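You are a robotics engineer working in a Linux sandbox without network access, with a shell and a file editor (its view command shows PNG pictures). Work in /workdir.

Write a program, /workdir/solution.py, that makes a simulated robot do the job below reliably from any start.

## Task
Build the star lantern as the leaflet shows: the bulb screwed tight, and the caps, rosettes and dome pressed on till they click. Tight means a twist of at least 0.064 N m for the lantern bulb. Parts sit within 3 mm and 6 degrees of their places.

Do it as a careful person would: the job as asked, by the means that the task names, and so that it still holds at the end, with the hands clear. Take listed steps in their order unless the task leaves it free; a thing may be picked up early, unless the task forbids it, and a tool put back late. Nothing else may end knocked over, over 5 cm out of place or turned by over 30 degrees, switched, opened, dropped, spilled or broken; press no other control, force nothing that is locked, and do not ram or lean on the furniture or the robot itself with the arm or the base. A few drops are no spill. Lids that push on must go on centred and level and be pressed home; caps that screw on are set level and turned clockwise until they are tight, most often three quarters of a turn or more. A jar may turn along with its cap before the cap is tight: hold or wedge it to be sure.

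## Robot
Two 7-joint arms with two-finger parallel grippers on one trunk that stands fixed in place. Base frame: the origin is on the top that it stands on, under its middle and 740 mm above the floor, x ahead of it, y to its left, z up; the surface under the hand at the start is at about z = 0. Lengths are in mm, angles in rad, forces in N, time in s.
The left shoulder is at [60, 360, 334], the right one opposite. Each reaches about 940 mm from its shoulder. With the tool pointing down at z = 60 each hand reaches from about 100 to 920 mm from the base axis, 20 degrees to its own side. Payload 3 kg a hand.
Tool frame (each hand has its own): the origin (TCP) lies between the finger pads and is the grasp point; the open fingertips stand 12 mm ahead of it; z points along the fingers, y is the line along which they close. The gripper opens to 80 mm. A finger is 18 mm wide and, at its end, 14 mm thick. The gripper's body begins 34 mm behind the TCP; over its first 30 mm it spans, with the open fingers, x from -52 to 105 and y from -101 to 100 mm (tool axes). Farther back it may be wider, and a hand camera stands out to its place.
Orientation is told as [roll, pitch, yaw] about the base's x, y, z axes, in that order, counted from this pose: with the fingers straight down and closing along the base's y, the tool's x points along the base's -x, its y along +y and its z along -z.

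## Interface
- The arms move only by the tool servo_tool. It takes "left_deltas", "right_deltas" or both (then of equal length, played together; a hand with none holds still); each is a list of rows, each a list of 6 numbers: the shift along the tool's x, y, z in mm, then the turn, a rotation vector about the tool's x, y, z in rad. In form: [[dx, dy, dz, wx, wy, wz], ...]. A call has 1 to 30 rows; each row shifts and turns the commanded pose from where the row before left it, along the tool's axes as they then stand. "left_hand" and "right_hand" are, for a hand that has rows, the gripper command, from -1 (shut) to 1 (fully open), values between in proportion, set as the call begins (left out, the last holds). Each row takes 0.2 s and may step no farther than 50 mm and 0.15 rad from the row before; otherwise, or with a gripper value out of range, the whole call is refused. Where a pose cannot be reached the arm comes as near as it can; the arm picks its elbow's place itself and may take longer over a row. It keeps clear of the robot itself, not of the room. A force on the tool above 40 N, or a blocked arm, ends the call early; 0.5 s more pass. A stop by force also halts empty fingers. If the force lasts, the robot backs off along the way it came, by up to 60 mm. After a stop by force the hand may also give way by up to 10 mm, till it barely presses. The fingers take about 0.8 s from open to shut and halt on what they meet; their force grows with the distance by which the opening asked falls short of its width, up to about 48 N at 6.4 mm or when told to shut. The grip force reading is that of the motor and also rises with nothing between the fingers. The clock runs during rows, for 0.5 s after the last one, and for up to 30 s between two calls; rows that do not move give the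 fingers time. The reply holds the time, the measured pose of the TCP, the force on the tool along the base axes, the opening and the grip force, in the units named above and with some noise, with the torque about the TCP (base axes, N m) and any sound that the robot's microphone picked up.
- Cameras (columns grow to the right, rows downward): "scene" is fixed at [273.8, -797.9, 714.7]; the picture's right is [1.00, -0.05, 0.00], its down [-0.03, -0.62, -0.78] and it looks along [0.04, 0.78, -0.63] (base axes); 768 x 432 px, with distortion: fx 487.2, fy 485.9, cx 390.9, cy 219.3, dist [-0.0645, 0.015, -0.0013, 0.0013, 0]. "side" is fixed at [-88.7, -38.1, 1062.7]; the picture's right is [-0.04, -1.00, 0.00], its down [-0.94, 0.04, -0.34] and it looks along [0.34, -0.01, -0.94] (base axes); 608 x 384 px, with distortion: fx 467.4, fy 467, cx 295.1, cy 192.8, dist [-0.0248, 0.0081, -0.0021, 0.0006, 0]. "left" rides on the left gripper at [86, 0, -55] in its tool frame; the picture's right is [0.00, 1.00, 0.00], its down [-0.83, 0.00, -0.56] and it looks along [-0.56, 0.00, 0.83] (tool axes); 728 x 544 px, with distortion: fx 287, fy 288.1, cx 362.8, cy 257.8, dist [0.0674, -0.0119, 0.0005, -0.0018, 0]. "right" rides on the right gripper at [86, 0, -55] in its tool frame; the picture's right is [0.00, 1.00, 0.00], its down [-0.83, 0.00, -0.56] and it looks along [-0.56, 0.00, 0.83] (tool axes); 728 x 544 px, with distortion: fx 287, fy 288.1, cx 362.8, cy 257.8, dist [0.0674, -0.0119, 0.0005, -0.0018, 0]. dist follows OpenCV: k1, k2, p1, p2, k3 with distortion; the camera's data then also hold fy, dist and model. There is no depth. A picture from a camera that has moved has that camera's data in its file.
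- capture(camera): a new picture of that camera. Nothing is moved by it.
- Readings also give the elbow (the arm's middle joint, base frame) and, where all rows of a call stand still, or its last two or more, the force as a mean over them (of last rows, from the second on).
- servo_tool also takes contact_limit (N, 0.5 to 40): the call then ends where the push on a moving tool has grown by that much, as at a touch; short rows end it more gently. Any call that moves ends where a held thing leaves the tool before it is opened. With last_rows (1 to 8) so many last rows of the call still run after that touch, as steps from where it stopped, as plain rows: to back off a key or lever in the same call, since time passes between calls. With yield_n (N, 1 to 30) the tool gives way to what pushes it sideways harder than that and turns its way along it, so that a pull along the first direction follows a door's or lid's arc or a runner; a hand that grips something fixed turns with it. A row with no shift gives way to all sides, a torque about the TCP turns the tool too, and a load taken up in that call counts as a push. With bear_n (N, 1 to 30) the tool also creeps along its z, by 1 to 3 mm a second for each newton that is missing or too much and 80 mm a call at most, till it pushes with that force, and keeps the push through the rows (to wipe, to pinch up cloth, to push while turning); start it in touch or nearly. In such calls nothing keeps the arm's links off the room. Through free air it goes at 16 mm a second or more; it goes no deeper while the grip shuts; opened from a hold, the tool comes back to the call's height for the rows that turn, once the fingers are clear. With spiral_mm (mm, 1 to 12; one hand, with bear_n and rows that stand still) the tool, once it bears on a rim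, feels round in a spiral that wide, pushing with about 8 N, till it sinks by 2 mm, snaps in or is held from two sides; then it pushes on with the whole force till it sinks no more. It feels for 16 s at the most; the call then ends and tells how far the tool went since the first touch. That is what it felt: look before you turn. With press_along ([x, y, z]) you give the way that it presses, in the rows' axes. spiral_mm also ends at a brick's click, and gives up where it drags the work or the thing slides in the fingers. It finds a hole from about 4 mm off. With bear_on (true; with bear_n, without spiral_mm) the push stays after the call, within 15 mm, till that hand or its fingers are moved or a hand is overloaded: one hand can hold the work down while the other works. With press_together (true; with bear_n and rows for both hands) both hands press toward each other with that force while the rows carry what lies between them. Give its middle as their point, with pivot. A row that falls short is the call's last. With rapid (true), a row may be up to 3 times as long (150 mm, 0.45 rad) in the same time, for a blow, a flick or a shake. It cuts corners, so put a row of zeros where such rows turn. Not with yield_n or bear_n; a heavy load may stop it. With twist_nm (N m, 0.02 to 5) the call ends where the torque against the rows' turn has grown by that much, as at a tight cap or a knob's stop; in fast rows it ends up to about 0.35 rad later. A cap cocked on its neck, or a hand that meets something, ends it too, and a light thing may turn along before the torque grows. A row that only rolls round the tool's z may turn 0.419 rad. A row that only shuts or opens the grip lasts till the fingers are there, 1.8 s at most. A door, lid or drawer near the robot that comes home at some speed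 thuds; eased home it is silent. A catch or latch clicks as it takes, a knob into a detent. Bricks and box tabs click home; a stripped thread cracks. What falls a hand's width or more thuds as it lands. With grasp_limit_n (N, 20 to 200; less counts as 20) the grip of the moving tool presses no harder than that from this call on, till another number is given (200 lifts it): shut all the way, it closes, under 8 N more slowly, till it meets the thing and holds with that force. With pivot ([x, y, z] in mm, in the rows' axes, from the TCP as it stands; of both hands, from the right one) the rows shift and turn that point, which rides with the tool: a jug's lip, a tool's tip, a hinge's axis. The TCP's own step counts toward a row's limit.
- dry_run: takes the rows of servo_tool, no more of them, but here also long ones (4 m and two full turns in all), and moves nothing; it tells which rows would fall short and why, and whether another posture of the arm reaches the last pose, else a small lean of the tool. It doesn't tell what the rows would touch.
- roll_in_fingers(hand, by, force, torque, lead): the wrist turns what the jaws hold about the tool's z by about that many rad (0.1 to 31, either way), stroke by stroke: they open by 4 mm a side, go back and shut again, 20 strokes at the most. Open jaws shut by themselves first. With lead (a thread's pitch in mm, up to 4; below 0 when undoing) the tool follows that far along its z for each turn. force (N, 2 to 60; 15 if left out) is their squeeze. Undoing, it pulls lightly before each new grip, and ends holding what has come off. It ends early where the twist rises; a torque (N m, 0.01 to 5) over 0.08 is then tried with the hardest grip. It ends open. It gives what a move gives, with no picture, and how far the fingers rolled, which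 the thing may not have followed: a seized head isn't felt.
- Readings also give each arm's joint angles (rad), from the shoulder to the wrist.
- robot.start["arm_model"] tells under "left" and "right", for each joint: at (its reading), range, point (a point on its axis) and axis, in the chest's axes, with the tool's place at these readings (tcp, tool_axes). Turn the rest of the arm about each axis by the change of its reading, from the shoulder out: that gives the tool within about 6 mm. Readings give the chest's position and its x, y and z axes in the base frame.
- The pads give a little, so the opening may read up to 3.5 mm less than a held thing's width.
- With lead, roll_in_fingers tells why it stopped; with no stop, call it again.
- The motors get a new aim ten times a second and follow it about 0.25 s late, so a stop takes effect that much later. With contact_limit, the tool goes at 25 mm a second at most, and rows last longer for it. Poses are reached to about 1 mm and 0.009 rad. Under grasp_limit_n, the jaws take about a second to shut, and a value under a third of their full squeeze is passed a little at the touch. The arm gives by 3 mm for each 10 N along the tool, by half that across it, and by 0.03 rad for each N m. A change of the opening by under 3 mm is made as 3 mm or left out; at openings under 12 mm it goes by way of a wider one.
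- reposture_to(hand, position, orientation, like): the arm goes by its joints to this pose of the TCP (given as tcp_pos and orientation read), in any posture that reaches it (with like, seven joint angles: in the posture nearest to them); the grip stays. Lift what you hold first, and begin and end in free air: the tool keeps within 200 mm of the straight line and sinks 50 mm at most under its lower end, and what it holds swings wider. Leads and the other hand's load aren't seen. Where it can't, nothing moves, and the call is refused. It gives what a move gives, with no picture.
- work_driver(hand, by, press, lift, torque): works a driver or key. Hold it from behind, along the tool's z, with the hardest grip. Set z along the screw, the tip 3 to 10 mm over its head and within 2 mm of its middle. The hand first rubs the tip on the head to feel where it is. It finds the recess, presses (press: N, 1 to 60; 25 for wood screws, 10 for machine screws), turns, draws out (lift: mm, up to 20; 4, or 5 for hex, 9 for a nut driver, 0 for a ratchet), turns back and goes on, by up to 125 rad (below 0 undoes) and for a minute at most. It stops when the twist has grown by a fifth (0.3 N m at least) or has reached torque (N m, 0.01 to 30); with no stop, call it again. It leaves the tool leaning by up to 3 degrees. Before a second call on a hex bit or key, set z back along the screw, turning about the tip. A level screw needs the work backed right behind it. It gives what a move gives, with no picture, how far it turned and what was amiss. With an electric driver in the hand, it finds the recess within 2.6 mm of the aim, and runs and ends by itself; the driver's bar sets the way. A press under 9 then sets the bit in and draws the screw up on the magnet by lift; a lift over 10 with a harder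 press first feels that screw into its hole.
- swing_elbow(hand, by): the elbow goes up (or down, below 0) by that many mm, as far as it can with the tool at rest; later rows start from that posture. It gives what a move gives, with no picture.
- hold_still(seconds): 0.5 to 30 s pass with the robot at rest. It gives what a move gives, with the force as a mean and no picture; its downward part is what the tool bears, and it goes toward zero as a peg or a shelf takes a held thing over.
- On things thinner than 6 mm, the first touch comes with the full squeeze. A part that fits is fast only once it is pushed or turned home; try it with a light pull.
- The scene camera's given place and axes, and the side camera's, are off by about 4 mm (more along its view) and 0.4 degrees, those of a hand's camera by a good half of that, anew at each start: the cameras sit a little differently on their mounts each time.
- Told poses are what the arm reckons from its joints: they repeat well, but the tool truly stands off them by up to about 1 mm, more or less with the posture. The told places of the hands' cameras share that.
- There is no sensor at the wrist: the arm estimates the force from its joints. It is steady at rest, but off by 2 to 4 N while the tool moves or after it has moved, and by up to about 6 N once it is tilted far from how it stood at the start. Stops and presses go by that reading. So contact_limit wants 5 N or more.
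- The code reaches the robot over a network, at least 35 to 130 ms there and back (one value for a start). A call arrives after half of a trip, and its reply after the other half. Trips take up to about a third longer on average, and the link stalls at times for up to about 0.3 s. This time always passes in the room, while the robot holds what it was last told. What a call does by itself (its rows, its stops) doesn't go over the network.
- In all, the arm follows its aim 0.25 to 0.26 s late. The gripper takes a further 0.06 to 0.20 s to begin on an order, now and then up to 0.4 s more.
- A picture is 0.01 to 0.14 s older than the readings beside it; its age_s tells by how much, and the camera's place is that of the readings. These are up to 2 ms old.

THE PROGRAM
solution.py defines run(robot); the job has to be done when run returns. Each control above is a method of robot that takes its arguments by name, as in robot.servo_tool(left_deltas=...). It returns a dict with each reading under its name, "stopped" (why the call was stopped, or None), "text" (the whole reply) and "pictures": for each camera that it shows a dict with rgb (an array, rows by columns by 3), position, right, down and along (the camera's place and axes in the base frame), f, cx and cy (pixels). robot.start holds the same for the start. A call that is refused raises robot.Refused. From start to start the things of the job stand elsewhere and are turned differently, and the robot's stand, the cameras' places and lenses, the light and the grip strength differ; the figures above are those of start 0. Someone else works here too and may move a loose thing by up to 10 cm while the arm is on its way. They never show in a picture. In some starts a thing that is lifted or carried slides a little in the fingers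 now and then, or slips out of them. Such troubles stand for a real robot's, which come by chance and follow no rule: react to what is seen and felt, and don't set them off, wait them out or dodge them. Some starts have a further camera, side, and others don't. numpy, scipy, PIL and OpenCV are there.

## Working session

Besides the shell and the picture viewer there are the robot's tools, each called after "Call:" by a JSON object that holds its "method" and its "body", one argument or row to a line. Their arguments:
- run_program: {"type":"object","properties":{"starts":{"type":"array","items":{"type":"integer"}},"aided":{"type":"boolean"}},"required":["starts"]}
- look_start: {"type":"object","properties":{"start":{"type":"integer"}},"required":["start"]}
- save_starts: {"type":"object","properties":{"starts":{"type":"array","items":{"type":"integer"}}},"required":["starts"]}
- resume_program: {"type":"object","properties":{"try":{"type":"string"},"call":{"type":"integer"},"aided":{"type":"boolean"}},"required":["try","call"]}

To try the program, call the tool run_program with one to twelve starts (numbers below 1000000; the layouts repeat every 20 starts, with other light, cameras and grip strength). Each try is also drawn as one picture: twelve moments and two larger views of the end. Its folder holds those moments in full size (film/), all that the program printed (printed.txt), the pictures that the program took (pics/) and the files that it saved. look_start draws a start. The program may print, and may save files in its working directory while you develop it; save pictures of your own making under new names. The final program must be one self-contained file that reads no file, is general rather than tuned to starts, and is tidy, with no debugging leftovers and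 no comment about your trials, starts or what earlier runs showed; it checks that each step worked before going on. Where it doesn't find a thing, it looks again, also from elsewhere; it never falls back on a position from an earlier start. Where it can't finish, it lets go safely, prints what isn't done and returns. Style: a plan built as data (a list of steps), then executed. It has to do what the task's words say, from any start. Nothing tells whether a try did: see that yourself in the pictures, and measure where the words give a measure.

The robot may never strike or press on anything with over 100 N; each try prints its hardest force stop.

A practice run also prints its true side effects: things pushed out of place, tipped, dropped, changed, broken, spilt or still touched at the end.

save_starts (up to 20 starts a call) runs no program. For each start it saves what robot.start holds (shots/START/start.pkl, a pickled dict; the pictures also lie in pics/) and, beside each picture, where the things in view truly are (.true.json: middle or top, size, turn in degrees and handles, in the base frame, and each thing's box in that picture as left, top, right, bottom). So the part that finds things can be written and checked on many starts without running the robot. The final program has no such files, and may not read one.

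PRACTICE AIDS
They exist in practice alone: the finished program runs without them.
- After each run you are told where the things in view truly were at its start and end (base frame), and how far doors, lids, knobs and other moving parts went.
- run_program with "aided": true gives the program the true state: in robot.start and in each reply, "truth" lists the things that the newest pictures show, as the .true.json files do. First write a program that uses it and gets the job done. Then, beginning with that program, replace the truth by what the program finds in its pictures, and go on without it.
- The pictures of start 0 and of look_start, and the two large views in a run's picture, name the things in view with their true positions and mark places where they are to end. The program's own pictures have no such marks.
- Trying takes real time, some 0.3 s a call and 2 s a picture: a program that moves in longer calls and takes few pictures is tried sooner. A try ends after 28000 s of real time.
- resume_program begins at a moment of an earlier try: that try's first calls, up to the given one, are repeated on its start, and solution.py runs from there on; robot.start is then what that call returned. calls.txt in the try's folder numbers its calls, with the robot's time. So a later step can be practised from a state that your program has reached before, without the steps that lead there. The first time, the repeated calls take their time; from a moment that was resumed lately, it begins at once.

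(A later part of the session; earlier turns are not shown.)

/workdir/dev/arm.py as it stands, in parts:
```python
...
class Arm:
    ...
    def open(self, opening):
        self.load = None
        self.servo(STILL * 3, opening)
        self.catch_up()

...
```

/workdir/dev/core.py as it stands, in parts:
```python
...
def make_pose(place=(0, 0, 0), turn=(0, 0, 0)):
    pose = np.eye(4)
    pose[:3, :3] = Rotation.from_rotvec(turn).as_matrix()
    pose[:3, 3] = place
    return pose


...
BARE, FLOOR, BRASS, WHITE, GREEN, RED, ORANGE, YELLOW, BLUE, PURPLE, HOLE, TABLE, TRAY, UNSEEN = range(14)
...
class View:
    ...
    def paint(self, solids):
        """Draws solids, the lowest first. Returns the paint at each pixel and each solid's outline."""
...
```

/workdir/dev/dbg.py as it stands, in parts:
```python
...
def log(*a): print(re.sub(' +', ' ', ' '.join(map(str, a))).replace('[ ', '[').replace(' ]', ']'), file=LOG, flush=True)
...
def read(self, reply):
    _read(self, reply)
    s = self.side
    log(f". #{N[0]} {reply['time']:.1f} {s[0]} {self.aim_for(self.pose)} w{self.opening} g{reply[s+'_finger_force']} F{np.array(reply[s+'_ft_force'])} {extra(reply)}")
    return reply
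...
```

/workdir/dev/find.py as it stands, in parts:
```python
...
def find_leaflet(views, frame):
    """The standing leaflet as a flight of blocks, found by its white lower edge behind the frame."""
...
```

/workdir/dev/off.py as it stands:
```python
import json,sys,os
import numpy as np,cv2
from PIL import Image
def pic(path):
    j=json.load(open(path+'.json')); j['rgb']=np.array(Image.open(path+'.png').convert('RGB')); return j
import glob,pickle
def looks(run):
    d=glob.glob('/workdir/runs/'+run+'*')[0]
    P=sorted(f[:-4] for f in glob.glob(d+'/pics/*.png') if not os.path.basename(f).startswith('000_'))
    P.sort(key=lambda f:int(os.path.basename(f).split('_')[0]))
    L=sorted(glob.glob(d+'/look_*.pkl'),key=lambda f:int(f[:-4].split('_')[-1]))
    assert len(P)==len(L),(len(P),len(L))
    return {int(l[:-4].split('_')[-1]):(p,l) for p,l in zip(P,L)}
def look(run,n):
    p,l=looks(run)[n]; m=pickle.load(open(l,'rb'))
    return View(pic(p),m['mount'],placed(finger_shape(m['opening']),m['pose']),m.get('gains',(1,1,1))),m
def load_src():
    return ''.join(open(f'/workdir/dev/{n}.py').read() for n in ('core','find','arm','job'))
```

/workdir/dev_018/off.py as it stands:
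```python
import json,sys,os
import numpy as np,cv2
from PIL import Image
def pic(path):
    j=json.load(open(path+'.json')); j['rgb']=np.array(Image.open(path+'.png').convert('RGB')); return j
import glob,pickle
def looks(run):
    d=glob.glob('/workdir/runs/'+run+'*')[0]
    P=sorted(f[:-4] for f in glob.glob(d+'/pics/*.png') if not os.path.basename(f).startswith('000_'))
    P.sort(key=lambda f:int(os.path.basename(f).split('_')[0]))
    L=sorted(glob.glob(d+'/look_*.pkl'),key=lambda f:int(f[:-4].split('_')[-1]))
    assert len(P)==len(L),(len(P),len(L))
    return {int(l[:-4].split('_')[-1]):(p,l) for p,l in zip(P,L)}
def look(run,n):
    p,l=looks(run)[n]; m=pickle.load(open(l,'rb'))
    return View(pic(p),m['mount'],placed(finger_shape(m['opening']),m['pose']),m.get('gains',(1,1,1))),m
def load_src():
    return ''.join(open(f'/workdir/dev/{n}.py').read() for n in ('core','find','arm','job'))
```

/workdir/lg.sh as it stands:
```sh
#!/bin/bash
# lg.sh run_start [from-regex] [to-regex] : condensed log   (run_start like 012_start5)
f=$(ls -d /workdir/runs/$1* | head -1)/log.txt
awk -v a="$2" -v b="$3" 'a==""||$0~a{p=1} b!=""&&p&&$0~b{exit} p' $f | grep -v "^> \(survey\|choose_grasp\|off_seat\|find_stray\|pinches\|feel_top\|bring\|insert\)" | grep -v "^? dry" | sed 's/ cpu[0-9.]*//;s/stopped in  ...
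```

View /workdir/tmp/v.png

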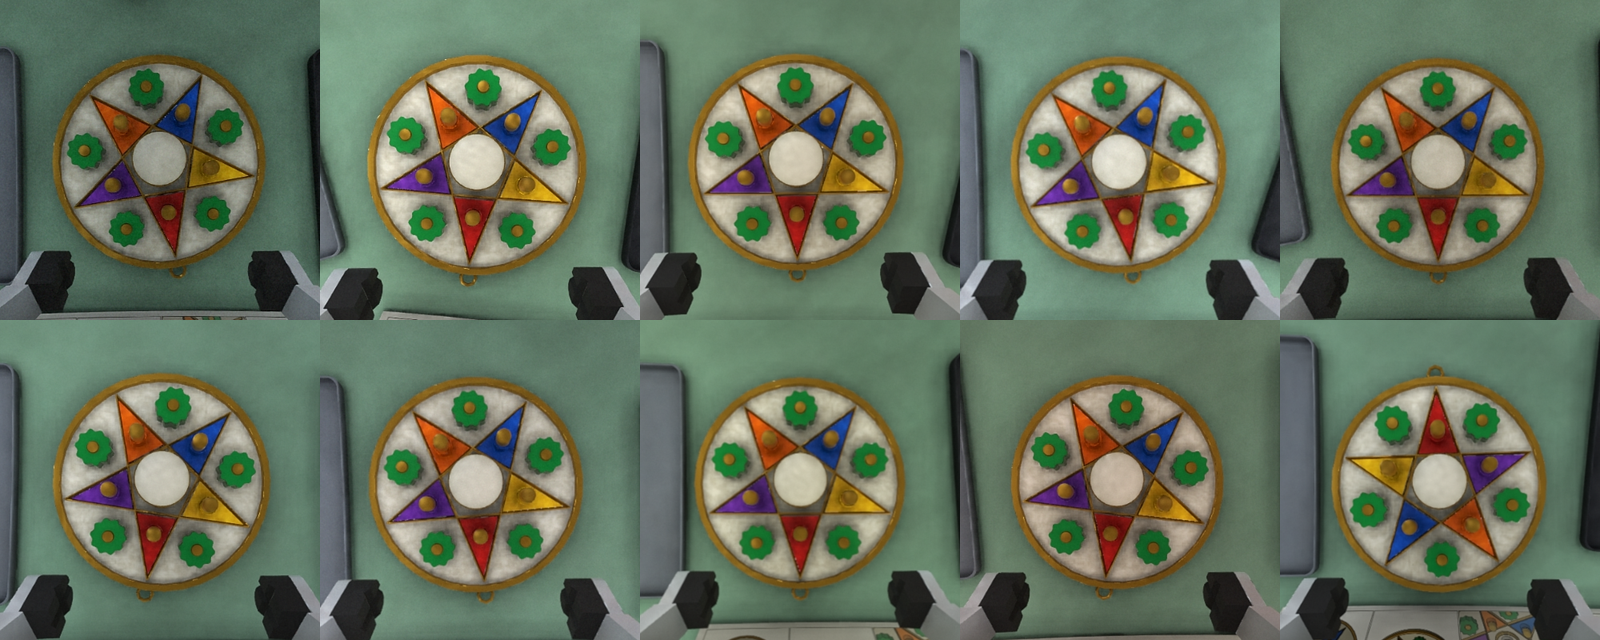

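Call:
{"method": "run_program", "body": {
  "starts": [117,118,119,120,121,122,123,124,125,126,127,128]
}}

```text
start 117: the program ran to its end; ended at 838 s after 525 calls; force stops 0; side effects: none; picture: runs/026_start117/film.png
truly, at the start (base frame, mm): lantern frame middle [303.0, -10.0, 22.0], turned -98.0 degrees; red star point middle [406.0, 224.0, 14.0], turned -91.0 degrees; yellow star point middle [255.0, 365.0, 14.0], turned -109.0 degrees; blue star point middle [424.0, 327.0, 14.0], turned -96.0 degrees; orange star point middle [245.0, 255.0, 14.0], turned -87.0 degrees; purple star point middle [339.0, 349.0, 14.0], turned -106.0 degrees; brass cap middle [265.0, -226.0, 13.0], turned -91.0 degrees; brass cap middle [215.0, -260.0, 13.0], turned -91.0 degrees; brass cap middle [261.0, -301.0, 13.0], turned -91.0 degrees; brass cap middle [213.0, -340.0, 13.0], turned -91.0 degrees; brass cap middle [262.0, -376.0, 13.0], turned -91.0 degrees; green rosette middle [400.0, -232.0, 14.0], turned -91.0 degrees; green rosette middle [401.0, -302.0, 14.0], turned -74.0 degrees; green rosette middle [330.0, -232.0, 14.0], turned -57.0 degrees; green rosette middle [327.0, -302.0, 14.0], turned -40.0 degrees; green rosette middle [327.0, -372.0, 14.0], turned -23.0 degrees
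truly, at the end (base frame, mm): lantern frame middle [302.0, -8.0, 22.0], turned -99.0 degrees; red star point middle [365.0, -18.0, 24.0], turned -8.0 degrees; yellow star point middle [326.0, 57.0, 24.0], turned 64.0 degrees; blue star point middle [242.0, 43.0, 24.0], turned 135.0 degrees; orange star point middle [229.0, -41.0, 24.0], turned -153.0 degrees; purple star point middle [305.0, -79.0, 24.0], turned -80.0 degrees; brass cap middle [351.0, -16.0, 43.0], turned -81.0 degrees; brass cap middle [242.0, -34.0, 43.0], turned -64.0 degrees; brass cap middle [319.0, 45.0, 43.0], turned -38.0 degrees; brass cap middle [303.0, -64.0, 43.0], turned -35.0 degrees; brass cap middle [252.0, 34.0, 43.0], turned -23.0 degrees; green rosette middle [370.0, 33.0, 24.0], turned -26.0 degrees; green rosette middle [279.0, 78.0, 24.0], turned -63.0 degrees; green rosette middle [208.0, 6.0, 24.0], turned -26.0 degrees; green rosette middle [255.0, -84.0, 24.0], turned -63.0 degrees; green rosette middle [355.0, -67.0, 24.0], turned -27.0 degrees
The lantern is built.

start 118: the program ran to its end; ended at 879 s after 559 calls; force stops 1, the hardest at 40 N; side effects: none; picture: runs/026_start118/film.png
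truly, at the start (base frame, mm): lantern frame middle [331.0, -31.0, 22.0], turned -92.0 degrees; red star point middle [394.0, 203.0, 14.0], turned -86.0 degrees; yellow star point middle [232.0, 331.0, 14.0], turned -104.0 degrees; blue star point middle [404.0, 308.0, 14.0], turned -91.0 degrees; orange star point middle [231.0, 221.0, 14.0], turned -82.0 degrees; purple star point middle [317.0, 322.0, 14.0], turned -101.0 degrees; brass cap middle [273.0, -232.0, 13.0], turned -93.0 degrees; brass cap middle [221.0, -264.0, 13.0], turned -93.0 degrees; brass cap middle [266.0, -306.0, 13.0], turned -93.0 degrees; brass cap middle [217.0, -344.0, 13.0], turned -93.0 degrees; brass cap middle [265.0, -381.0, 13.0], turned -93.0 degrees; green rosette middle [408.0, -241.0, 14.0], turned -93.0 degrees; green rosette middle [406.0, -311.0, 14.0], turned -76.0 degrees; green rosette middle [338.0, -240.0, 14.0], turned -59.0 degrees; green rosette middle [332.0, -310.0, 14.0], turned -42.0 degrees; green rosette middle [331.0, -380.0, 14.0], turned -25.0 degrees
truly, at the end (base frame, mm): lantern frame middle [332.0, -31.0, 22.0], turned -92.0 degrees; red star point middle [397.0, -32.0, 24.0], turned -2.0 degrees; yellow star point middle [349.0, 38.0, 24.0], turned 71.0 degrees; blue star point middle [267.0, 14.0, 24.0], turned 142.0 degrees; orange star point middle [265.0, -72.0, 24.0], turned -145.0 degrees; purple star point middle [345.0, -100.0, 24.0], turned -73.0 degrees; brass cap middle [382.0, -32.0, 43.0], turned -59.0 degrees; brass cap middle [276.0, -64.0, 43.0], turned -70.0 degrees; brass cap middle [343.0, 24.0, 43.0], turned -51.0 degrees; brass cap middle [340.0, -86.0, 43.0], turned -106.0 degrees; brass cap middle [278.0, 5.0, 43.0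], turned -32.0 degrees; green rosette middle [395.0, 18.0, 24.0], turned -128.0 degrees; green rosette middle [300.0, 52.0, 24.0], turned -56.0 degrees; green rosette middle [238.0, -28.0, 24.0], turned -19.0 degrees; green rosette middle [295.0, -112.0, 24.0], turned -92.0 degrees; green rosette middle [392.0, -83.0, 24.0], turned -20.0 degrees
orange point: the orange point isn't where it was
The lantern is built.

start 119: the program ran to its end; ended at 831 s after 530 calls; force stops 1, the hardest at 40 N; side effects: none; picture: runs/026_start119/film.png
truly, at the start (base frame, mm): lantern frame middle [301.0, 112.0, 22.0], turned -91.0 degrees; red star point middle [379.0, 368.0, 14.0], turned -94.0 degrees; yellow star point middle [235.0, 516.0, 14.0], turned -112.0 degrees; blue star point middle [402.0, 471.0, 14.0], turned -99.0 degrees; orange star point middle [220.0, 407.0, 14.0], turned -90.0 degrees; purple star point middle [318.0, 496.0, 14.0], turned -109.0 degrees; brass cap middle [268.0, -84.0, 13.0], turned -90.0 degrees; brass cap middle [218.0, -119.0, 13.0], turned -90.0 degrees; brass cap middle [265.0, -159.0, 13.0], turned -90.0 degrees; brass cap middle [218.0, -199.0, 13.0], turned -90.0 degrees; brass cap middle [268.0, -234.0, 13.0], turned -90.0 degrees; green rosette middle [403.0, -86.0, 14.0], turned -90.0 degrees; green rosette middle [405.0, -156.0, 14.0], turned -73.0 degrees; green rosette middle [333.0, -89.0, 14.0], turned -56.0 degrees; green rosette middle [331.0, -159.0, 14.0], turned -39.0 degrees; green rosette middle [333.0, -229.0, 14.0], turned -22.0 degrees
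truly, at the end (base frame, mm): lantern frame middle [301.0, 110.0, 22.0], turned -91.0 degrees; red star point middle [365.0, 108.0, 24.0], turned -1.0 degrees; yellow star point middle [316.0, 177.0, 24.0], turned 71.0 degrees; blue star point middle [236.0, 154.0, 24.0], turned 142.0 degrees; orange star point middle [233.0, 68.0, 24.0], turned -145.0 degrees; purple star point middle [314.0, 41.0, 24.0], turned -73.0 degrees; brass cap middle [351.0, 108.0, 43.0], turned -85.0 degrees; brass cap middle [312.0, 164.0, 43.0], turned -68.0 degrees; brass cap middle [247.0, 145.0, 43.0], turned -63.0 degrees; brass cap middle [309.0, 54.0, 43.0], turned -80.0 degrees; brass cap middle [245.0, 77.0, 43.0], turned -74.0 degrees; green rosette middle [363.0, 159.0, 24.0], turned -19.0 degrees; green rosette middle [268.0, 192.0, 24.0], turned -56.0 degrees; green rosette middle [207.0, 112.0, 24.0], turned -19.0 degrees; green rosette middle [264.0, 29.0, 24.0], turned -91.0 degrees; green rosette middle [361.0, 57.0, 24.0], turned -55.0 degrees
The lantern is built.

start 120: the program ran to its end; ended at 870 s after 573 calls; force stops 0; side effects: none; picture: runs/026_start120/film.png
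truly, at the start (base frame, mm): lantern frame middle [285.0, 33.0, 22.0], turned -80.0 degrees; red star point middle [368.0, 286.0, 14.0], turned -76.0 degrees; yellow star point middle [186.0, 384.0, 14.0], turned -94.0 degrees; blue star point middle [360.0, 390.0, 14.0], turned -81.0 degrees; orange star point middle [204.0, 275.0, 14.0], turned -72.0 degrees; purple star point middle [272.0, 390.0, 14.0], turned -91.0 degrees; brass cap middle [235.0, -185.0, 13.0], turned -90.0 degrees; brass cap middle [185.0, -220.0, 13.0], turned -90.0 degrees; brass cap middle [232.0, -260.0, 13.0], turned -90.0 degrees; brass cap middle [185.0, -300.0, 13.0], turned -90.0 degrees; brass cap middle [235.0, -335.0, 13.0], turned -90.0 degrees; green rosette middle [370.0, -188.0, 14.0], turned -90.0 degrees; green rosette middle [372.0, -258.0, 14.0], turned -73.0 degrees; green rosette middle [300.0, -190.0, 14.0], turned -56.0 degrees; green rosette middle [298.0, -260.0, 14.0], turned -39.0 degrees; green rosette middle [300.0, -330.0, 14.0], turned -22.0 degrees
truly, at the end (base frame, mm): lantern frame middle [287.0, 32.0, 22.0], turned -80.0 degrees; red star point middle [351.0, 43.0, 24.0], turned 10.0 degrees; yellow star point middle [290.0, 103.0, 24.0], turned 82.0 degrees; blue star point middle [215.0, 62.0, 24.0], turned 154.0 degrees; orange star point middle [229.0, -21.0, 24.0], turned -134.0 degrees; purple star point middle [314.0, -33.0, 24.0], turned -62.0 degrees; brass cap middle [336.0, 41.0, 43.0], turned -71.0 degrees; brass cap middle [227.0, 56.0, 43.0], turned -79.0 degrees; brass cap middle [287.0, 88.0, 43.0], turned -53.0 degrees; brass cap middle [306.0, -21.0, 43.0], turned -41.0 degrees; brass cap middle [239.0, -11.0, 43.0], turned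 -41.0 degrees; green rosette middle [339.0, 92.0, 24.0], turned -80.0 degrees; green rosette middle [239.0, 106.0, 24.0], turned -44.0 degrees; green rosette middle [194.0, 16.0, 24.0], turned 65.0 degrees; green rosette middle [267.0, -55.0, 24.0], turned -81.0 degrees; green rosette middle [356.0, -7.0, 24.0], turned -8.0 degrees
The lantern is built.

start 121: the program ran to its end; ended at 936 s after 574 calls; force stops 0; side effects: none; picture: runs/026_start121/film.png
truly, at the start (base frame, mm): lantern frame middle [331.0, -36.0, 22.0], turned -89.0 degrees; red star point middle [403.0, 227.0, 14.0], turned -91.0 degrees; yellow star point middle [253.0, 369.0, 14.0], turned -109.0 degrees; blue star point middle [422.0, 330.0, 14.0], turned -96.0 degrees; orange star point middle [242.0, 260.0, 14.0], turned -87.0 degrees; purple star point middle [337.0, 352.0, 14.0], turned -106.0 degrees; brass cap middle [277.0, -254.0, 13.0], turned -85.0 degrees; brass cap middle [230.0, -294.0, 13.0], turned -85.0 degrees; brass cap middle [281.0, -329.0, 13.0], turned -85.0 degrees; brass cap middle [238.0, -373.0, 13.0], turned -85.0 degrees; brass cap middle [291.0, -404.0, 13.0], turned -85.0 degrees; green rosette middle [411.0, -245.0, 14.0], turned -85.0 degrees; green rosette middle [420.0, -314.0, 14.0], turned -68.0 degrees; green rosette middle [342.0, -253.0, 14.0], turned -51.0 degrees; green rosette middle [346.0, -323.0, 14.0], turned -34.0 degrees; green rosette middle [355.0, -393.0, 14.0], turned -17.0 degrees
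truly, at the end (base frame, mm): lantern frame middle [332.0, -38.0, 22.0], turned -89.0 degrees; red star point middle [396.0, -37.0, 24.0], turned 1.0 degrees; yellow star point middle [345.0, 30.0, 24.0], turned 73.0 degrees; blue star point middle [265.0, 3.0, 24.0], turned 145.0 degrees; orange star point middle [266.0, -83.0, 24.0], turned -143.0 degrees; purple star point middle [347.0, -108.0, 24.0], turned -71.0 degrees; brass cap middle [381.0, -37.0, 43.0], turned -85.0 degrees; brass cap middle [277.0, -73.0, 43.0], turned -42.0 degrees; brass cap middle [276.0, -5.0, 43.0], turned -36.0 degrees; brass cap middle [342.0, -93.0, 43.0], turned -74.0 degrees; brass cap middle [340.0, 17.0, 43.0], turned -19.0 degrees; green rosette middle [392.0, 13.0, 24.0], turned -89.0 degrees; green rosette middle [295.0, 43.0, 24.0], turned -53.0 degrees; green rosette middle [237.0, -40.0, 24.0], turned -17.0 degrees; green rosette middle [298.0, -121.0, 24.0], turned -59.0 degrees; green rosette middle [394.0, -88.0, 24.0], turned 91.0 degrees
rosette 4: the rosette isn't where it was
The lantern is built.

start 122: the program ran to its end; ended at 865 s after 523 calls; force stops 0; side effects: none; picture: runs/026_start122/film.png
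truly, at the start (base frame, mm): lantern frame middle [341.0, 32.0, 22.0], turned -99.0 degrees; red star point middle [389.0, 271.0, 14.0], turned -82.0 degrees; yellow star point middle [219.0, 388.0, 14.0], turned -100.0 degrees; blue star point middle [392.0, 376.0, 14.0], turned -87.0 degrees; orange star point middle [225.0, 278.0, 14.0], turned -78.0 degrees; purple star point middle [305.0, 385.0, 14.0], turned -97.0 degrees; brass cap middle [253.0, -185.0, 13.0], turned -86.0 degrees; brass cap middle [205.0, -223.0, 13.0], turned -86.0 degrees; brass cap middle [254.0, -260.0, 13.0], turned -86.0 degrees; brass cap middle [210.0, -303.0, 13.0], turned -86.0 degrees; brass cap middle [262.0, -335.0, 13.0], turned -86.0 degrees; green rosette middle [388.0, -180.0, 14.0], turned -86.0 degrees; green rosette middle [394.0, -250.0, 14.0], turned -69.0 degrees; green rosette middle [318.0, -186.0, 14.0], turned -52.0 degrees; green rosette middle [320.0, -256.0, 14.0], turned -35.0 degrees; green rosette middle [327.0, -326.0, 14.0], turned -18.0 degrees
truly, at the end (base frame, mm): lantern frame middle [342.0, 32.0, 22.0], turned -99.0 degrees; red star point middle [406.0, 22.0, 24.0], turned -9.0 degrees; yellow star point middle [366.0, 98.0, 24.0], turned 63.0 degrees; blue star point middle [282.0, 84.0, 24.0], turned 135.0 degrees; orange star point middle [270.0, -1.0, 24.0], turned -152.0 degrees; purple star point middle [345.0, -39.0, 24.0], turned -81.0 degrees; brass cap middle [391.0, 24.0, 43.0], turned -89.0 degrees; brass cap middle [282.0, 6.0, 43.0], turned -73.0 degrees; brass cap middle [359.0, 85.0, 43.0], turned -58.0 degrees; brass cap middle [343.0, -24.0, 43.0], turned -3.0 degrees; brass cap middle [292.0, 74.0, 43.0], turned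 -38.0 degrees; green rosette middle [410.0, 73.0, 24.0], turned -26.0 degrees; green rosette middle [319.0, 118.0, 24.0], turned -63.0 degrees; green rosette middle [248.0, 46.0, 24.0], turned -26.0 degrees; green rosette middle [295.0, -44.0, 24.0], turned -99.0 degrees; green rosette middle [395.0, -27.0, 24.0], turned -27.0 degrees
The lantern is built.

start 123: the program ran to its end; ended at 877 s after 557 calls; force stops 0; side effects: none; picture: runs/026_start123/film.png
truly, at the start (base frame, mm): lantern frame middle [311.0, -2.0, 22.0], turned -95.0 degrees; red star point middle [382.0, 236.0, 14.0], turned -89.0 degrees; yellow star point middle [226.0, 371.0, 14.0], turned -107.0 degrees; blue star point middle [397.0, 340.0, 14.0], turned -94.0 degrees; orange star point middle [220.0, 261.0, 14.0], turned -85.0 degrees; purple star point middle [311.0, 358.0, 14.0], turned -104.0 degrees; brass cap middle [241.0, -252.0, 13.0], turned -74.0 degrees; brass cap middle [202.0, -299.0, 13.0], turned -74.0 degrees; brass cap middle [258.0, -325.0, 13.0], turned -74.0 degrees; brass cap middle [223.0, -376.0, 13.0], turned -74.0 degrees; brass cap middle [281.0, -397.0, 13.0], turned -74.0 degrees; green rosette middle [371.0, -219.0, 14.0], turned -74.0 degrees; green rosette middle [392.0, -286.0, 14.0], turned -57.0 degrees; green rosette middle [305.0, -240.0, 14.0], turned -40.0 degrees; green rosette middle [321.0, -308.0, 14.0], turned -23.0 degrees; green rosette middle [342.0, -375.0, 14.0], turned -6.0 degrees
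truly, at the end (base frame, mm): lantern frame middle [311.0, -3.0, 22.0], turned -95.0 degrees; red star point middle [375.0, -9.0, 24.0], turned -5.0 degrees; yellow star point middle [329.0, 64.0, 24.0], turned 68.0 degrees; blue star point middle [247.0, 44.0, 24.0], turned 139.0 degrees; orange star point middle [240.0, -41.0, 24.0], turned -149.0 degrees; purple star point middle [319.0, -73.0, 24.0], turned -76.0 degrees; brass cap middle [324.0, 51.0, 43.0], turned -52.0 degrees; brass cap middle [316.0, -59.0, 43.0], turned -30.0 degrees; brass cap middle [258.0, 36.0, 43.0], turned -13.0 degrees; brass cap middle [253.0, -32.0, 43.0], turned -41.0 degrees; brass cap middle [360.0, -7.0, 43.0], turned -14.0 degrees; green rosette middle [376.0, 43.0, 24.0], turned -22.0 degrees; green rosette middle [282.0, 81.0, 24.0], turned -59.0 degrees; green rosette middle [269.0, -82.0, 24.0], turned -130.0 degrees; green rosette middle [367.0, -58.0, 24.0], turned 13.0 degrees; green rosette middle [216.0, 5.0, 24.0], turned 121.0 degrees
rosette 4: the right hand didn't get where it was sent
The lantern is built.

start 124: the program ran to its end; ended at 868 s after 537 calls; force stops 0; side effects: none; picture: runs/026_start124/film.png
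truly, at the start (base frame, mm): lantern frame middle [293.0, -8.0, 22.0], turned -175.0 degrees; red star point middle [404.0, 254.0, 14.0], turned -84.0 degrees; yellow star point middle [238.0, 376.0, 14.0], turned -102.0 degrees; blue star point middle [411.0, 359.0, 14.0], turned -89.0 degrees; orange star point middle [241.0, 266.0, 14.0], turned -80.0 degrees; purple star point middle [324.0, 370.0, 14.0], turned -99.0 degrees; brass cap middle [285.0, -235.0, 13.0], turned -90.0 degrees; brass cap middle [235.0, -270.0, 13.0], turned -90.0 degrees; brass cap middle [282.0, -310.0, 13.0], turned -90.0 degrees; brass cap middle [235.0, -350.0, 13.0], turned -90.0 degrees; brass cap middle [285.0, -385.0, 13.0], turned -90.0 degrees; green rosette middle [420.0, -238.0, 14.0], turned -90.0 degrees; green rosette middle [422.0, -308.0, 14.0], turned -73.0 degrees; green rosette middle [350.0, -240.0, 14.0], turned -56.0 degrees; green rosette middle [348.0, -310.0, 14.0], turned -39.0 degrees; green rosette middle [350.0, -380.0, 14.0], turned -22.0 degrees
truly, at the end (base frame, mm): lantern frame middle [296.0, -11.0, 22.0], turned -175.0 degrees; red star point middle [302.0, -74.0, 24.0], turned -84.0 degrees; yellow star point middle [367.0, -19.0, 24.0], turned -12.0 degrees; blue star point middle [334.0, 59.0, 24.0], turned 59.0 degrees; orange star point middle [249.0, 53.0, 24.0], turned 131.0 degrees; purple star point middle [229.0, -31.0, 24.0], turned -157.0 degrees; brass cap middle [301.0, -61.0, 43.0], turned -76.0 degrees; brass cap middle [258.0, 41.0, 43.0], turned -66.0 degrees; brass cap middle [352.0, -16.0, 43.0], turned -61.0 degrees; brass cap middle [242.0, -25.0, 43.0], turned 23.0 degrees; brass cap middle [326.0, 47.0, 43.0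], turned -25.0 degrees; green rosette middle [352.0, -68.0, 24.0], turned 5.0 degrees; green rosette middle [375.0, 31.0, 24.0], turned 41.0 degrees; green rosette middle [289.0, 83.0, 24.0], turned -103.0 degrees; green rosette middle [212.0, 17.0, 24.0], turned 40.0 degrees; green rosette middle [251.0, -76.0, 24.0], turned 14.0 degrees
The lantern is built.

start 125: the program ran to its end; ended at 879 s after 530 calls; force stops 1, the hardest at 40 N; side effects: none; picture: runs/026_start125/film.png
truly, at the start (base frame, mm): lantern frame middle [310.0, -4.0, 22.0], turned -89.0 degrees; red star point middle [384.0, 241.0, 14.0], turned -93.0 degrees; yellow star point middle [239.0, 387.0, 14.0], turned -111.0 degrees; blue star point middle [407.0, 343.0, 14.0], turned -98.0 degrees; orange star point middle [225.0, 278.0, 14.0], turned -89.0 degrees; purple star point middle [323.0, 368.0, 14.0], turned -108.0 degrees; brass cap middle [256.0, -208.0, 13.0], turned -89.0 degrees; brass cap middle [206.0, -244.0, 13.0], turned -89.0 degrees; brass cap middle [254.0, -283.0, 13.0], turned -89.0 degrees; brass cap middle [208.0, -324.0, 13.0], turned -89.0 degrees; brass cap middle [258.0, -358.0, 13.0], turned -89.0 degrees; green rosette middle [391.0, -209.0, 14.0], turned -89.0 degrees; green rosette middle [394.0, -279.0, 14.0], turned -72.0 degrees; green rosette middle [321.0, -212.0, 14.0], turned -55.0 degrees; green rosette middle [320.0, -282.0, 14.0], turned -38.0 degrees; green rosette middle [323.0, -352.0, 14.0], turned -21.0 degrees
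truly, at the end (base frame, mm): lantern frame middle [311.0, -5.0, 22.0], turned -89.0 degrees; red star point middle [374.0, -4.0, 24.0], turned 1.0 degrees; yellow star point middle [323.0, 64.0, 24.0], turned 73.0 degrees; blue star point middle [243.0, 36.0, 24.0], turned 145.0 degrees; orange star point middle [244.0, -49.0, 24.0], turned -143.0 degrees; purple star point middle [326.0, -73.0, 24.0], turned -71.0 degrees; brass cap middle [360.0, -4.0, 43.0], turned -80.0 degrees; brass cap middle [256.0, -40.0, 43.0], turned -77.0 degrees; brass cap middle [319.0, 50.0, 43.0], turned -51.0 degrees; brass cap middle [321.0, -60.0, 43.0], turned -139.0 degrees; brass cap middle [255.0, 28.0, 43.0], turned -39.0 degrees; green rosette middle [371.0, 46.0, 24.0], turned -89.0 degrees; green rosette middle [274.0, 76.0, 24.0], turned -53.0 degrees; green rosette middle [216.0, -6.0, 24.0], turned -16.0 degrees; green rosette middle [277.0, -87.0, 24.0], turned -90.0 degrees; green rosette middle [372.0, -55.0, 24.0], turned -18.0 degrees
The lantern is built.

start 126: the program ran to its end; ended at 847 s after 522 calls; force stops 1, the hardest at 40 N; side effects: none; picture: runs/026_start126/film.png
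truly, at the start (base frame, mm): lantern frame middle [307.0, -35.0, 22.0], turned -85.0 degrees; red star point middle [395.0, 244.0, 14.0], turned -86.0 degrees; yellow star point middle [232.0, 371.0, 14.0], turned -104.0 degrees; blue star point middle [404.0, 349.0, 14.0], turned -91.0 degrees; orange star point middle [231.0, 261.0, 14.0], turned -82.0 degrees; purple star point middle [317.0, 362.0, 14.0], turned -101.0 degrees; brass cap middle [275.0, -239.0, 13.0], turned -90.0 degrees; brass cap middle [225.0, -274.0, 13.0], turned -90.0 degrees; brass cap middle [273.0, -314.0, 13.0], turned -90.0 degrees; brass cap middle [226.0, -354.0, 13.0], turned -90.0 degrees; brass cap middle [276.0, -389.0, 13.0], turned -90.0 degrees; green rosette middle [410.0, -241.0, 14.0], turned -90.0 degrees; green rosette middle [413.0, -311.0, 14.0], turned -73.0 degrees; green rosette middle [340.0, -243.0, 14.0], turned -56.0 degrees; green rosette middle [339.0, -313.0, 14.0], turned -39.0 degrees; green rosette middle [341.0, -383.0, 14.0], turned -22.0 degrees
truly, at the end (base frame, mm): lantern frame middle [307.0, -37.0, 22.0], turned -85.0 degrees; red star point middle [372.0, -31.0, 24.0], turned 5.0 degrees; yellow star point middle [316.0, 32.0, 24.0], turned 77.0 degrees; blue star point middle [237.0, 0.0, 24.0], turned 149.0 degrees; orange star point middle [245.0, -85.0, 24.0], turned -139.0 degrees; purple star point middle [328.0, -104.0, 24.0], turned -67.0 degrees; brass cap middle [357.0, -32.0, 43.0], turned -78.0 degrees; brass cap middle [255.0, -75.0, 43.0], turned -58.0 degrees; brass cap middle [249.0, -7.0, 43.0], turned -45.0 degrees; brass cap middle [322.0, -91.0, 43.0], turned -89.0 degrees; brass cap middle [312.0, 19.0, 43.0],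 turned -20.0 degrees; green rosette middle [364.0, 19.0, 24.0], turned -85.0 degrees; green rosette middle [265.0, 42.0, 24.0], turned -49.0 degrees; green rosette middle [213.0, -45.0, 24.0], turned -13.0 degrees; green rosette middle [373.0, -82.0, 24.0], turned -85.0 degrees; green rosette middle [280.0, -121.0, 24.0], turned 23.0 degrees
rosette 5: the rosette isn't where it was
The lantern is built.

start 127: the program ran to its end; ended at 824 s after 517 calls; force stops 0; side effects: none; picture: runs/026_start127/film.png
truly, at the start (base frame, mm): lantern frame middle [316.0, -27.0, 22.0], turned -92.0 degrees; red star point middle [412.0, 254.0, 14.0], turned -78.0 degrees; yellow star point middle [233.0, 357.0, 14.0], turned -96.0 degrees; blue star point middle [407.0, 358.0, 14.0], turned -83.0 degrees; orange star point middle [248.0, 248.0, 14.0], turned -74.0 degrees; purple star point middle [319.0, 360.0, 14.0], turned -93.0 degrees; brass cap middle [274.0, -224.0, 13.0], turned -92.0 degrees; brass cap middle [223.0, -257.0, 13.0], turned -92.0 degrees; brass cap middle [268.0, -299.0, 13.0], turned -92.0 degrees; brass cap middle [220.0, -337.0, 13.0], turned -92.0 degrees; brass cap middle [268.0, -374.0, 13.0], turned -92.0 degrees; green rosette middle [409.0, -232.0, 14.0], turned -92.0 degrees; green rosette middle [408.0, -302.0, 14.0], turned -75.0 degrees; green rosette middle [339.0, -232.0, 14.0], turned -58.0 degrees; green rosette middle [334.0, -302.0, 14.0], turned -41.0 degrees; green rosette middle [334.0, -372.0, 14.0], turned -24.0 degrees
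truly, at the end (base frame, mm): lantern frame middle [316.0, -28.0, 22.0], turned -91.0 degrees; red star point middle [379.0, -30.0, 24.0], turned -1.0 degrees; yellow star point middle [331.0, 40.0, 24.0], turned 71.0 degrees; blue star point middle [250.0, 15.0, 24.0], turned 144.0 degrees; orange star point middle [248.0, -70.0, 24.0], turned -145.0 degrees; purple star point middle [329.0, -98.0, 24.0], turned -73.0 degrees; brass cap middle [365.0, -29.0, 43.0], turned -74.0 degrees; brass cap middle [260.0, -61.0, 43.0], turned -75.0 degrees; brass cap middle [327.0, 27.0, 43.0], turned -53.0 degrees; brass cap middle [324.0, -84.0, 43.0], turned -98.0 degrees; brass cap middle [261.0, 7.0, 43.0], turned -31.0 degrees; green rosette middle [378.0, 21.0, 24.0], turned -17.0 degrees; green rosette middle [283.0, 54.0, 24.0], turned -55.0 degrees; green rosette middle [221.0, -26.0, 24.0], turned -19.0 degrees; green rosette middle [279.0, -109.0, 24.0], turned -92.0 degrees; green rosette middle [376.0, -80.0, 24.0], turned -20.0 degrees
The lantern is built.

start 128: the program ran to its end; ended at 1124 s after 641 calls; force stops 0; side effects: none; picture: runs/026_start128/film.png
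truly, at the start (base frame, mm): lantern frame middle [278.0, 141.0, 22.0], turned -97.0 degrees; red star point middle [383.0, 377.0, 14.0], turned -81.0 degrees; yellow star point middle [211.0, 490.0, 14.0], turned -99.0 degrees; blue star point middle [384.0, 482.0, 14.0], turned -86.0 degrees; orange star point middle [219.0, 380.0, 14.0], turned -77.0 degrees; purple star point middle [297.0, 488.0, 14.0], turned -96.0 degrees; brass cap middle [202.0, -89.0, 13.0], turned -83.0 degrees; brass cap middle [157.0, -129.0, 13.0], turned -83.0 degrees; brass cap middle [208.0, -163.0, 13.0], turned -83.0 degrees; brass cap middle [166.0, -209.0, 13.0], turned -83.0 degrees; brass cap middle [220.0, -238.0, 13.0], turned -83.0 degrees; green rosette middle [337.0, -76.0, 14.0], turned -83.0 degrees; green rosette middle [347.0, -145.0, 14.0], turned -66.0 degrees; green rosette middle [267.0, -86.0, 14.0], turned -49.0 degrees; green rosette middle [274.0, -156.0, 14.0], turned -32.0 degrees; green rosette middle [284.0, -225.0, 14.0], turned -15.0 degrees
truly, at the end (base frame, mm): lantern frame middle [279.0, 141.0, 22.0], turned -96.0 degrees; red star point middle [343.0, 134.0, 24.0], turned -5.0 degrees; yellow star point middle [302.0, 207.0, 24.0], turned 66.0 degrees; blue star point middle [218.0, 190.0, 24.0], turned 139.0 degrees; orange star point middle [209.0, 106.0, 24.0], turned -150.0 degrees; purple star point middle [285.0, 71.0, 24.0], turned -78.0 degrees; brass cap middle [329.0, 135.0, 43.0], turned -83.0 degrees; brass cap middle [295.0, 194.0, 43.0], turned -42.0 degrees; brass cap middle [228.0, 181.0, 43.0], turned 110.0 degrees; brass cap middle [283.0, 85.0, 43.0], turned -66.0 degrees; brass cap middle [221.0, 113.0, 43.0], turned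 -84.0 degrees; green rosette middle [346.0, 184.0, 24.0], turned -24.0 degrees; green rosette middle [254.0, 226.0, 24.0], turned -96.0 degrees; green rosette middle [186.0, 151.0, 24.0], turned -24.0 degrees; green rosette middle [236.0, 63.0, 24.0], turned 83.0 degrees; green rosette middle [335.0, 84.0, 24.0], turned -24.0 degrees
red point: the red point isn't where it was
cap 3: the cap left the fingers
dome: the dome left the fingers
The lantern is built.
```

```bash
cd /workdir; grep -B9 -A6 -m1 "didn't get where" runs/026_start123/log.txt | cut -c1-330; echo; ./lg.sh 026_start124 "carry_out rosette 5" "carry_out dome" | cut -c1-200
```

```text
. #445 711.8 r [304.6 -239.5 41.7 1.19 0.] w50.8 g0.0 F[0.7 -0.7 0.5] 
~ #446 look_again [304.17 -238.97 3.84 -0. 0. -40.34] d[-0.59 0.15 -0.03 -0. 0. -0.28] n169 s0.78
COVER 4 0.93 7411
. #447 712.9 r [304.5 -239.5 41.7 1.19 0.] w50.8 g0.1 F[0.7 -0.7 0.5] 
. #448 715.1 r [304.1 -239.2 24.4 1.19 -0.] w50.8 g0.0 F[1.8 -0.5 0.1] 
. #449 717.2 r [303.9 -239.2 24.4 1.19 -0.] w39.2 g26.9 F[1.6 -0.6 0.1] 
. #450 718.3 r [303.9 -239.2 41.7 1.18 -0.] w39.2 g26.9 F[1. 0.3 -0.9] 
> bring rosette 4
. #452 719.3 r [309.5 -236.4 45.9 1.18 -0.] w39.2 g26.5 F[1.7 0.7 1.5] stopped in row 1 (right hand): the arm was blocked (arm near the robot's body); the commanded pose is now the measured one
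! SETBACK bring the right hand didn't get where it was sent
. #453 720.0 r [309.2 -236.2 52.7 1.19 -0.] w39.2 g26.9 F[0.8 -0.8 -1.6] right hand out of reach, approached as far as the arm can: row 1 (row 1: the arm would meet the robot's body; short by 4.0 mm and 0.0 rad)
. #454 722.0 r [331.3 -187.2 104.9 1.18 -0.] w39.2 g27.1 F[2.2 -1.6 -0.4] 
> survey
. #455 725.4 r [420.5 -280.6 299.8 0. 0.6] w39.2 g27.1 F[-0.8 0.5 3.5] 
~ #456 fit_frame [300.95 -1.18 0.25 0.04 -0.04 -4.36] d[0. -0.08 0.25 0.04 -0.04 0.03] n549 s0.93
< survey ros(321,-307) cpu0.7

> carry_out rosette 5
. #481 789.5 r [420. -280.3 299.9 0. 0.6] w79.8 g0.1 F[-0.2 -1. 0.4] 
~ #482 fit_frame [295.53 -3.08 0.01 0.02 -0.07 -84.89] d[0.53 -1.47 0.01 0.06 -0.03 0.26] n509 s0.93
< survey dom(429,126) ros(352,-381) bul(562,-260)
< choose_grasp [351.63 -380.53 24.5 -1. -0.]
> pick rosette
. #485 793.2 r [378.9 -422. 105.1 -1. 0.] w50.9 g0.0 F[0.1 -0.5 3.3] 
~ #486 look_again [350.8 -380.94 4.26 0. 0. 50.61] d[-0.84 0.39 0.26 0. -0. -0.3] n78 s0.80
COVER 4 0.93 5012
. #487 795.1 r [376. -382. 73.8 -1. 0.] w50.9 g0.1 F[0.3 -0.5 2.3] 
. #488 797.4 r [351.2 -380.8 41.9 -1. 0.] w50.9 g0.0 F[0.4 -0.7 1.6] 
~ #489 look_again [351.05 -380.83 4.18 0. -0. 50.51] d[0.24 -0.13 -0.08 0. -0. -0.1] n177 s0.83
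COVER 4 0.95 6983
. #490 798.5 r [351.2 -380.9 41.9 -1. 0.] w50.9 g0.1 F[0.2 -0.6 1.6] 
. #491 800.6 r [351.3 -381.1 24.8 -1. 0.] w50.9 g0.2 F[-0.1 -0.9 1.3] 
. #492 802.8 r [351.2 -381.1 24.8 -1. 0.] w39.9 g32.2 F[-0.1 -0.7 1.6] 
. #493 803.9 r [351. -381. 42.1 -1. 0.] w39.9 g31.7 F[0.1 0.1 0.9] 
. #495 807.0 r [251.1 -76.4 83.2 -0.54 -0.] w39.1 g29.0 F[1. -0.2 1.4] 
. #496 808.9 r [251.8 -77.2 56.2 -0.54 -0.] w39.1 g29.9 F[-0.3 -1.1 0.9] 
< bring True
~ #497 fit_frame [296.19 -2.68 -0.34 -0.01 -0.13 -84.86] d[-0.34 0.7 -0.34 0.08 -0.1 0.03] n538 s0.82
. #498 810.0 r [252.4 -76.4 56.4 -0.54 -0.] w39.1 g29.5 F[0.7 -0.6 0.4] 
. #499 813.1 r [252.7 -76.2 36.1 -0.54 -0.] w39.1 g29.6 F[1.4 -1.8 4.7] TOUCH
~ #500 fit_frame [296.3 -2.51 0.19 -0.06 -0.11 -84.95] d[-0.16 0.13 0.19 0.03 -0.12 -0.09] n472 s0.75
< off_seat [-0.16 0.28 0.67]
> click rosette 5
. #501 814.2 r [252.8 -76.1 36. -0.54 -0.] w39.1 g29.7 F[1.6 -2.3 7.2] 
. #502 815.1 r [253. -76.7 34.9 -0.54 0.] w39.1 g29.2 F[0.5 -2.2 8.7] heard: snap
. #503 816.0 r [253. -76.7 34.9 -0.54 0.] w39.1 g29.6 F[0.7 -1. 3.7] 
. #504 817.4 r [253.1 -76.7 34.9 -0.54 0.] w50.9 g0.1 F[0.2 -0.3 1.7] 
. #505 818.5 r [253. -76.5 54. -0.54 0.] w50.9 g0.0 F[-0.8 -0.2 2.3] 
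```

```bash
cd /workdir && python3 - <<'E'
import glob,re,collections
tot=0
for f in sorted(glob.glob('/workdir/runs/02[0456]_*/log.txt')):
    L=open(f).read().split('\n'); step=''; out=[]
    for i,l in enumerate(L):
        if l.startswith('> carry_out'): step=l[12:]
        if l.startswith('~') : n=l.split()[1]
        if l.startswith('< survey'):
            tot+=1
            b=re.findall(r'bul\(\S+\)',l); d=re.findall(r'dom\(\S+\)',l)
            if len(b)>(step=='bulb') or len(d)>1 or (step=='bulb' and not b): out.append((step,n,b,d if len(d)>1 else ''))
    if out: print(f[14:-8],out)
print(tot)
E
```

```text
020_start20 [('cap 2', '#264', ['bul(397,137)'], ''), ('cap 5', '#379', ['bul(401,139)'], ''), ('rosette 2', '#433', ['bul(398,138)'], ''), ('rosette 5', '#503', ['bul(396,137)'], '')]
020_start25 [('dome', '#944', ['bul(431,357)'], '')]
025_start100 [('cap 3', '#344', ['bul(388,139)'], ''), ('rosette 2', '#485', ['bul(402,147)'], '')]
026_start120 [('cap 2', '#272', ['bul(398,140)'], ''), ('cap 3', '#299', ['bul(401,140)'], ''), ('cap 5', '#386', ['bul(396,142)'], ''), ('rosette 2', '#452', ['bul(404,141)'], ''), ('rosette 4', '#498', ['bul(404,141)'], '')]
026_start124 [('bulb', '#27', ['bul(555,-260)', 'bul(422,-376)'], ''), ('cap 1', '#247', ['bul(562,-259)'], ''), ('cap 2', '#273', ['bul(559,-259)'], ''), ('cap 3', '#301', ['bul(545,-259)'], ''), ('cap 4', '#329', ['bul(552,-259)'], ''), ('cap 5', '#356', ['bul(552,-259)'], ''), ('rosette 1', '#383', ['bul(559,-260)'], ''), ('rosette 2', '#409', ['bul(567,-260)'], ''), ('rosette 4', '#461', ['bul(562,-259)'], ''), ('rosette 5', '#482', ['bul(562,-260)'], '')]
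026_start126 [('bulb', '#27', ['bul(486,69)', 'bul(412,-378)'], ''), ('cap 1', '#223', ['bul(487,68)', 'bul(503,-198)'], ''), ('cap 2', '#250', ['bul(502,-190)'], ''), ('cap 3', '#278', ['bul(486,71)', 'bul(502,-197)'], ''), ('cap 4', '#305', ['bul(486,69)'], ''), ('cap 5', '#332', ['bul(503,-195)'], ''), ('rosette 1', '#358', ['bul(486,69)', 'bul(502,-191)'], ''), ('rosette 2', '#379', ['bul(503,-197)'], ''), ('rosette 3', '#400', ['bul(487,68)', 'bul(500,-188)'], ''), ('rosette 4', '#424', ['bul(486,70)', 'bul(503,-190)'], ''), ('rosette 5', '#445', ['bul(503,-197)'], ''), ('rosette 5', '#468', ['bul(503,-190)'], '')]
559
```

```bash
cd /workdir && grep -A12 -m1 "< survey" runs/026_start124/log.txt | cut -c1-150 | head -8; cat > tmp/t31.py <<'E'
exec(open('/workdir/dev/off.py').read()); exec(load_src())
import re
ims=[]
for run,fr in (('026_start124',None),('026_start126',None)):
    s=open(f'/workdir/runs/{run}/log.txt').read()
    v=np.array(re.search(r'#27 fit_frame \[(.*?)\]',s).group(1).split(),float); frame=make_pose(v[:3],np.radians(v[3:]))
    ns=sorted(looks(run)); views=[look(run,n)[0] for n in (ns[1],ns[3])]
    lf=find_leaflet(views,frame); print(run,len(lf), lf and lf[0][0][:4,:2].round())
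    view=look(run,27)[0]; c=view.paint(lf)[0]
    im=view.rgb.astype(np.uint8).copy(); im[cv2.Canny((c==UNSEEN).astype(np.uint8)*255,50,100)>0]=(255,0,0); ims.append(im)
Image.fromarray(np.hstack(ims)).save('/workdir/tmp/v.png')
E
python3 tmp/t31.py
```

```text
< survey ros(421,-238) ros(351,-241) ros(424,-309) ros(349,-311) ros(352,-381) bul(555,-260) bul(422,-376) cap(286,-236) cap(236,-271) cap(284,-311) c
> choose_grasp bulb bulb
< choose_grasp None cpu0.0
> choose_grasp bulb bulb
< choose_grasp [421.74 -376.37 30. -0.04 -0.] cpu0.2
> pick bulb
. #30 41.7 r [472.2 -378.4 104.8 -0.04 0.] w36.1 g0.0 F[-0.2 -1.4 0.8] 
~ #31 look_again [420.97 -377.34 4.03 -0. 0. 141.7] d[-0. 1.23 0.03 0. 0. -0.] n49 s1.00
026_start124 13 [[ 505. -261.]
 [ 515.  242.]
 [ 745. -266.]
 [ 755.  237.]]
026_start126 13 [[ 508. -286.]
 [ 485.  173.]
 [ 747. -274.]
 [ 724.  185.]]
```

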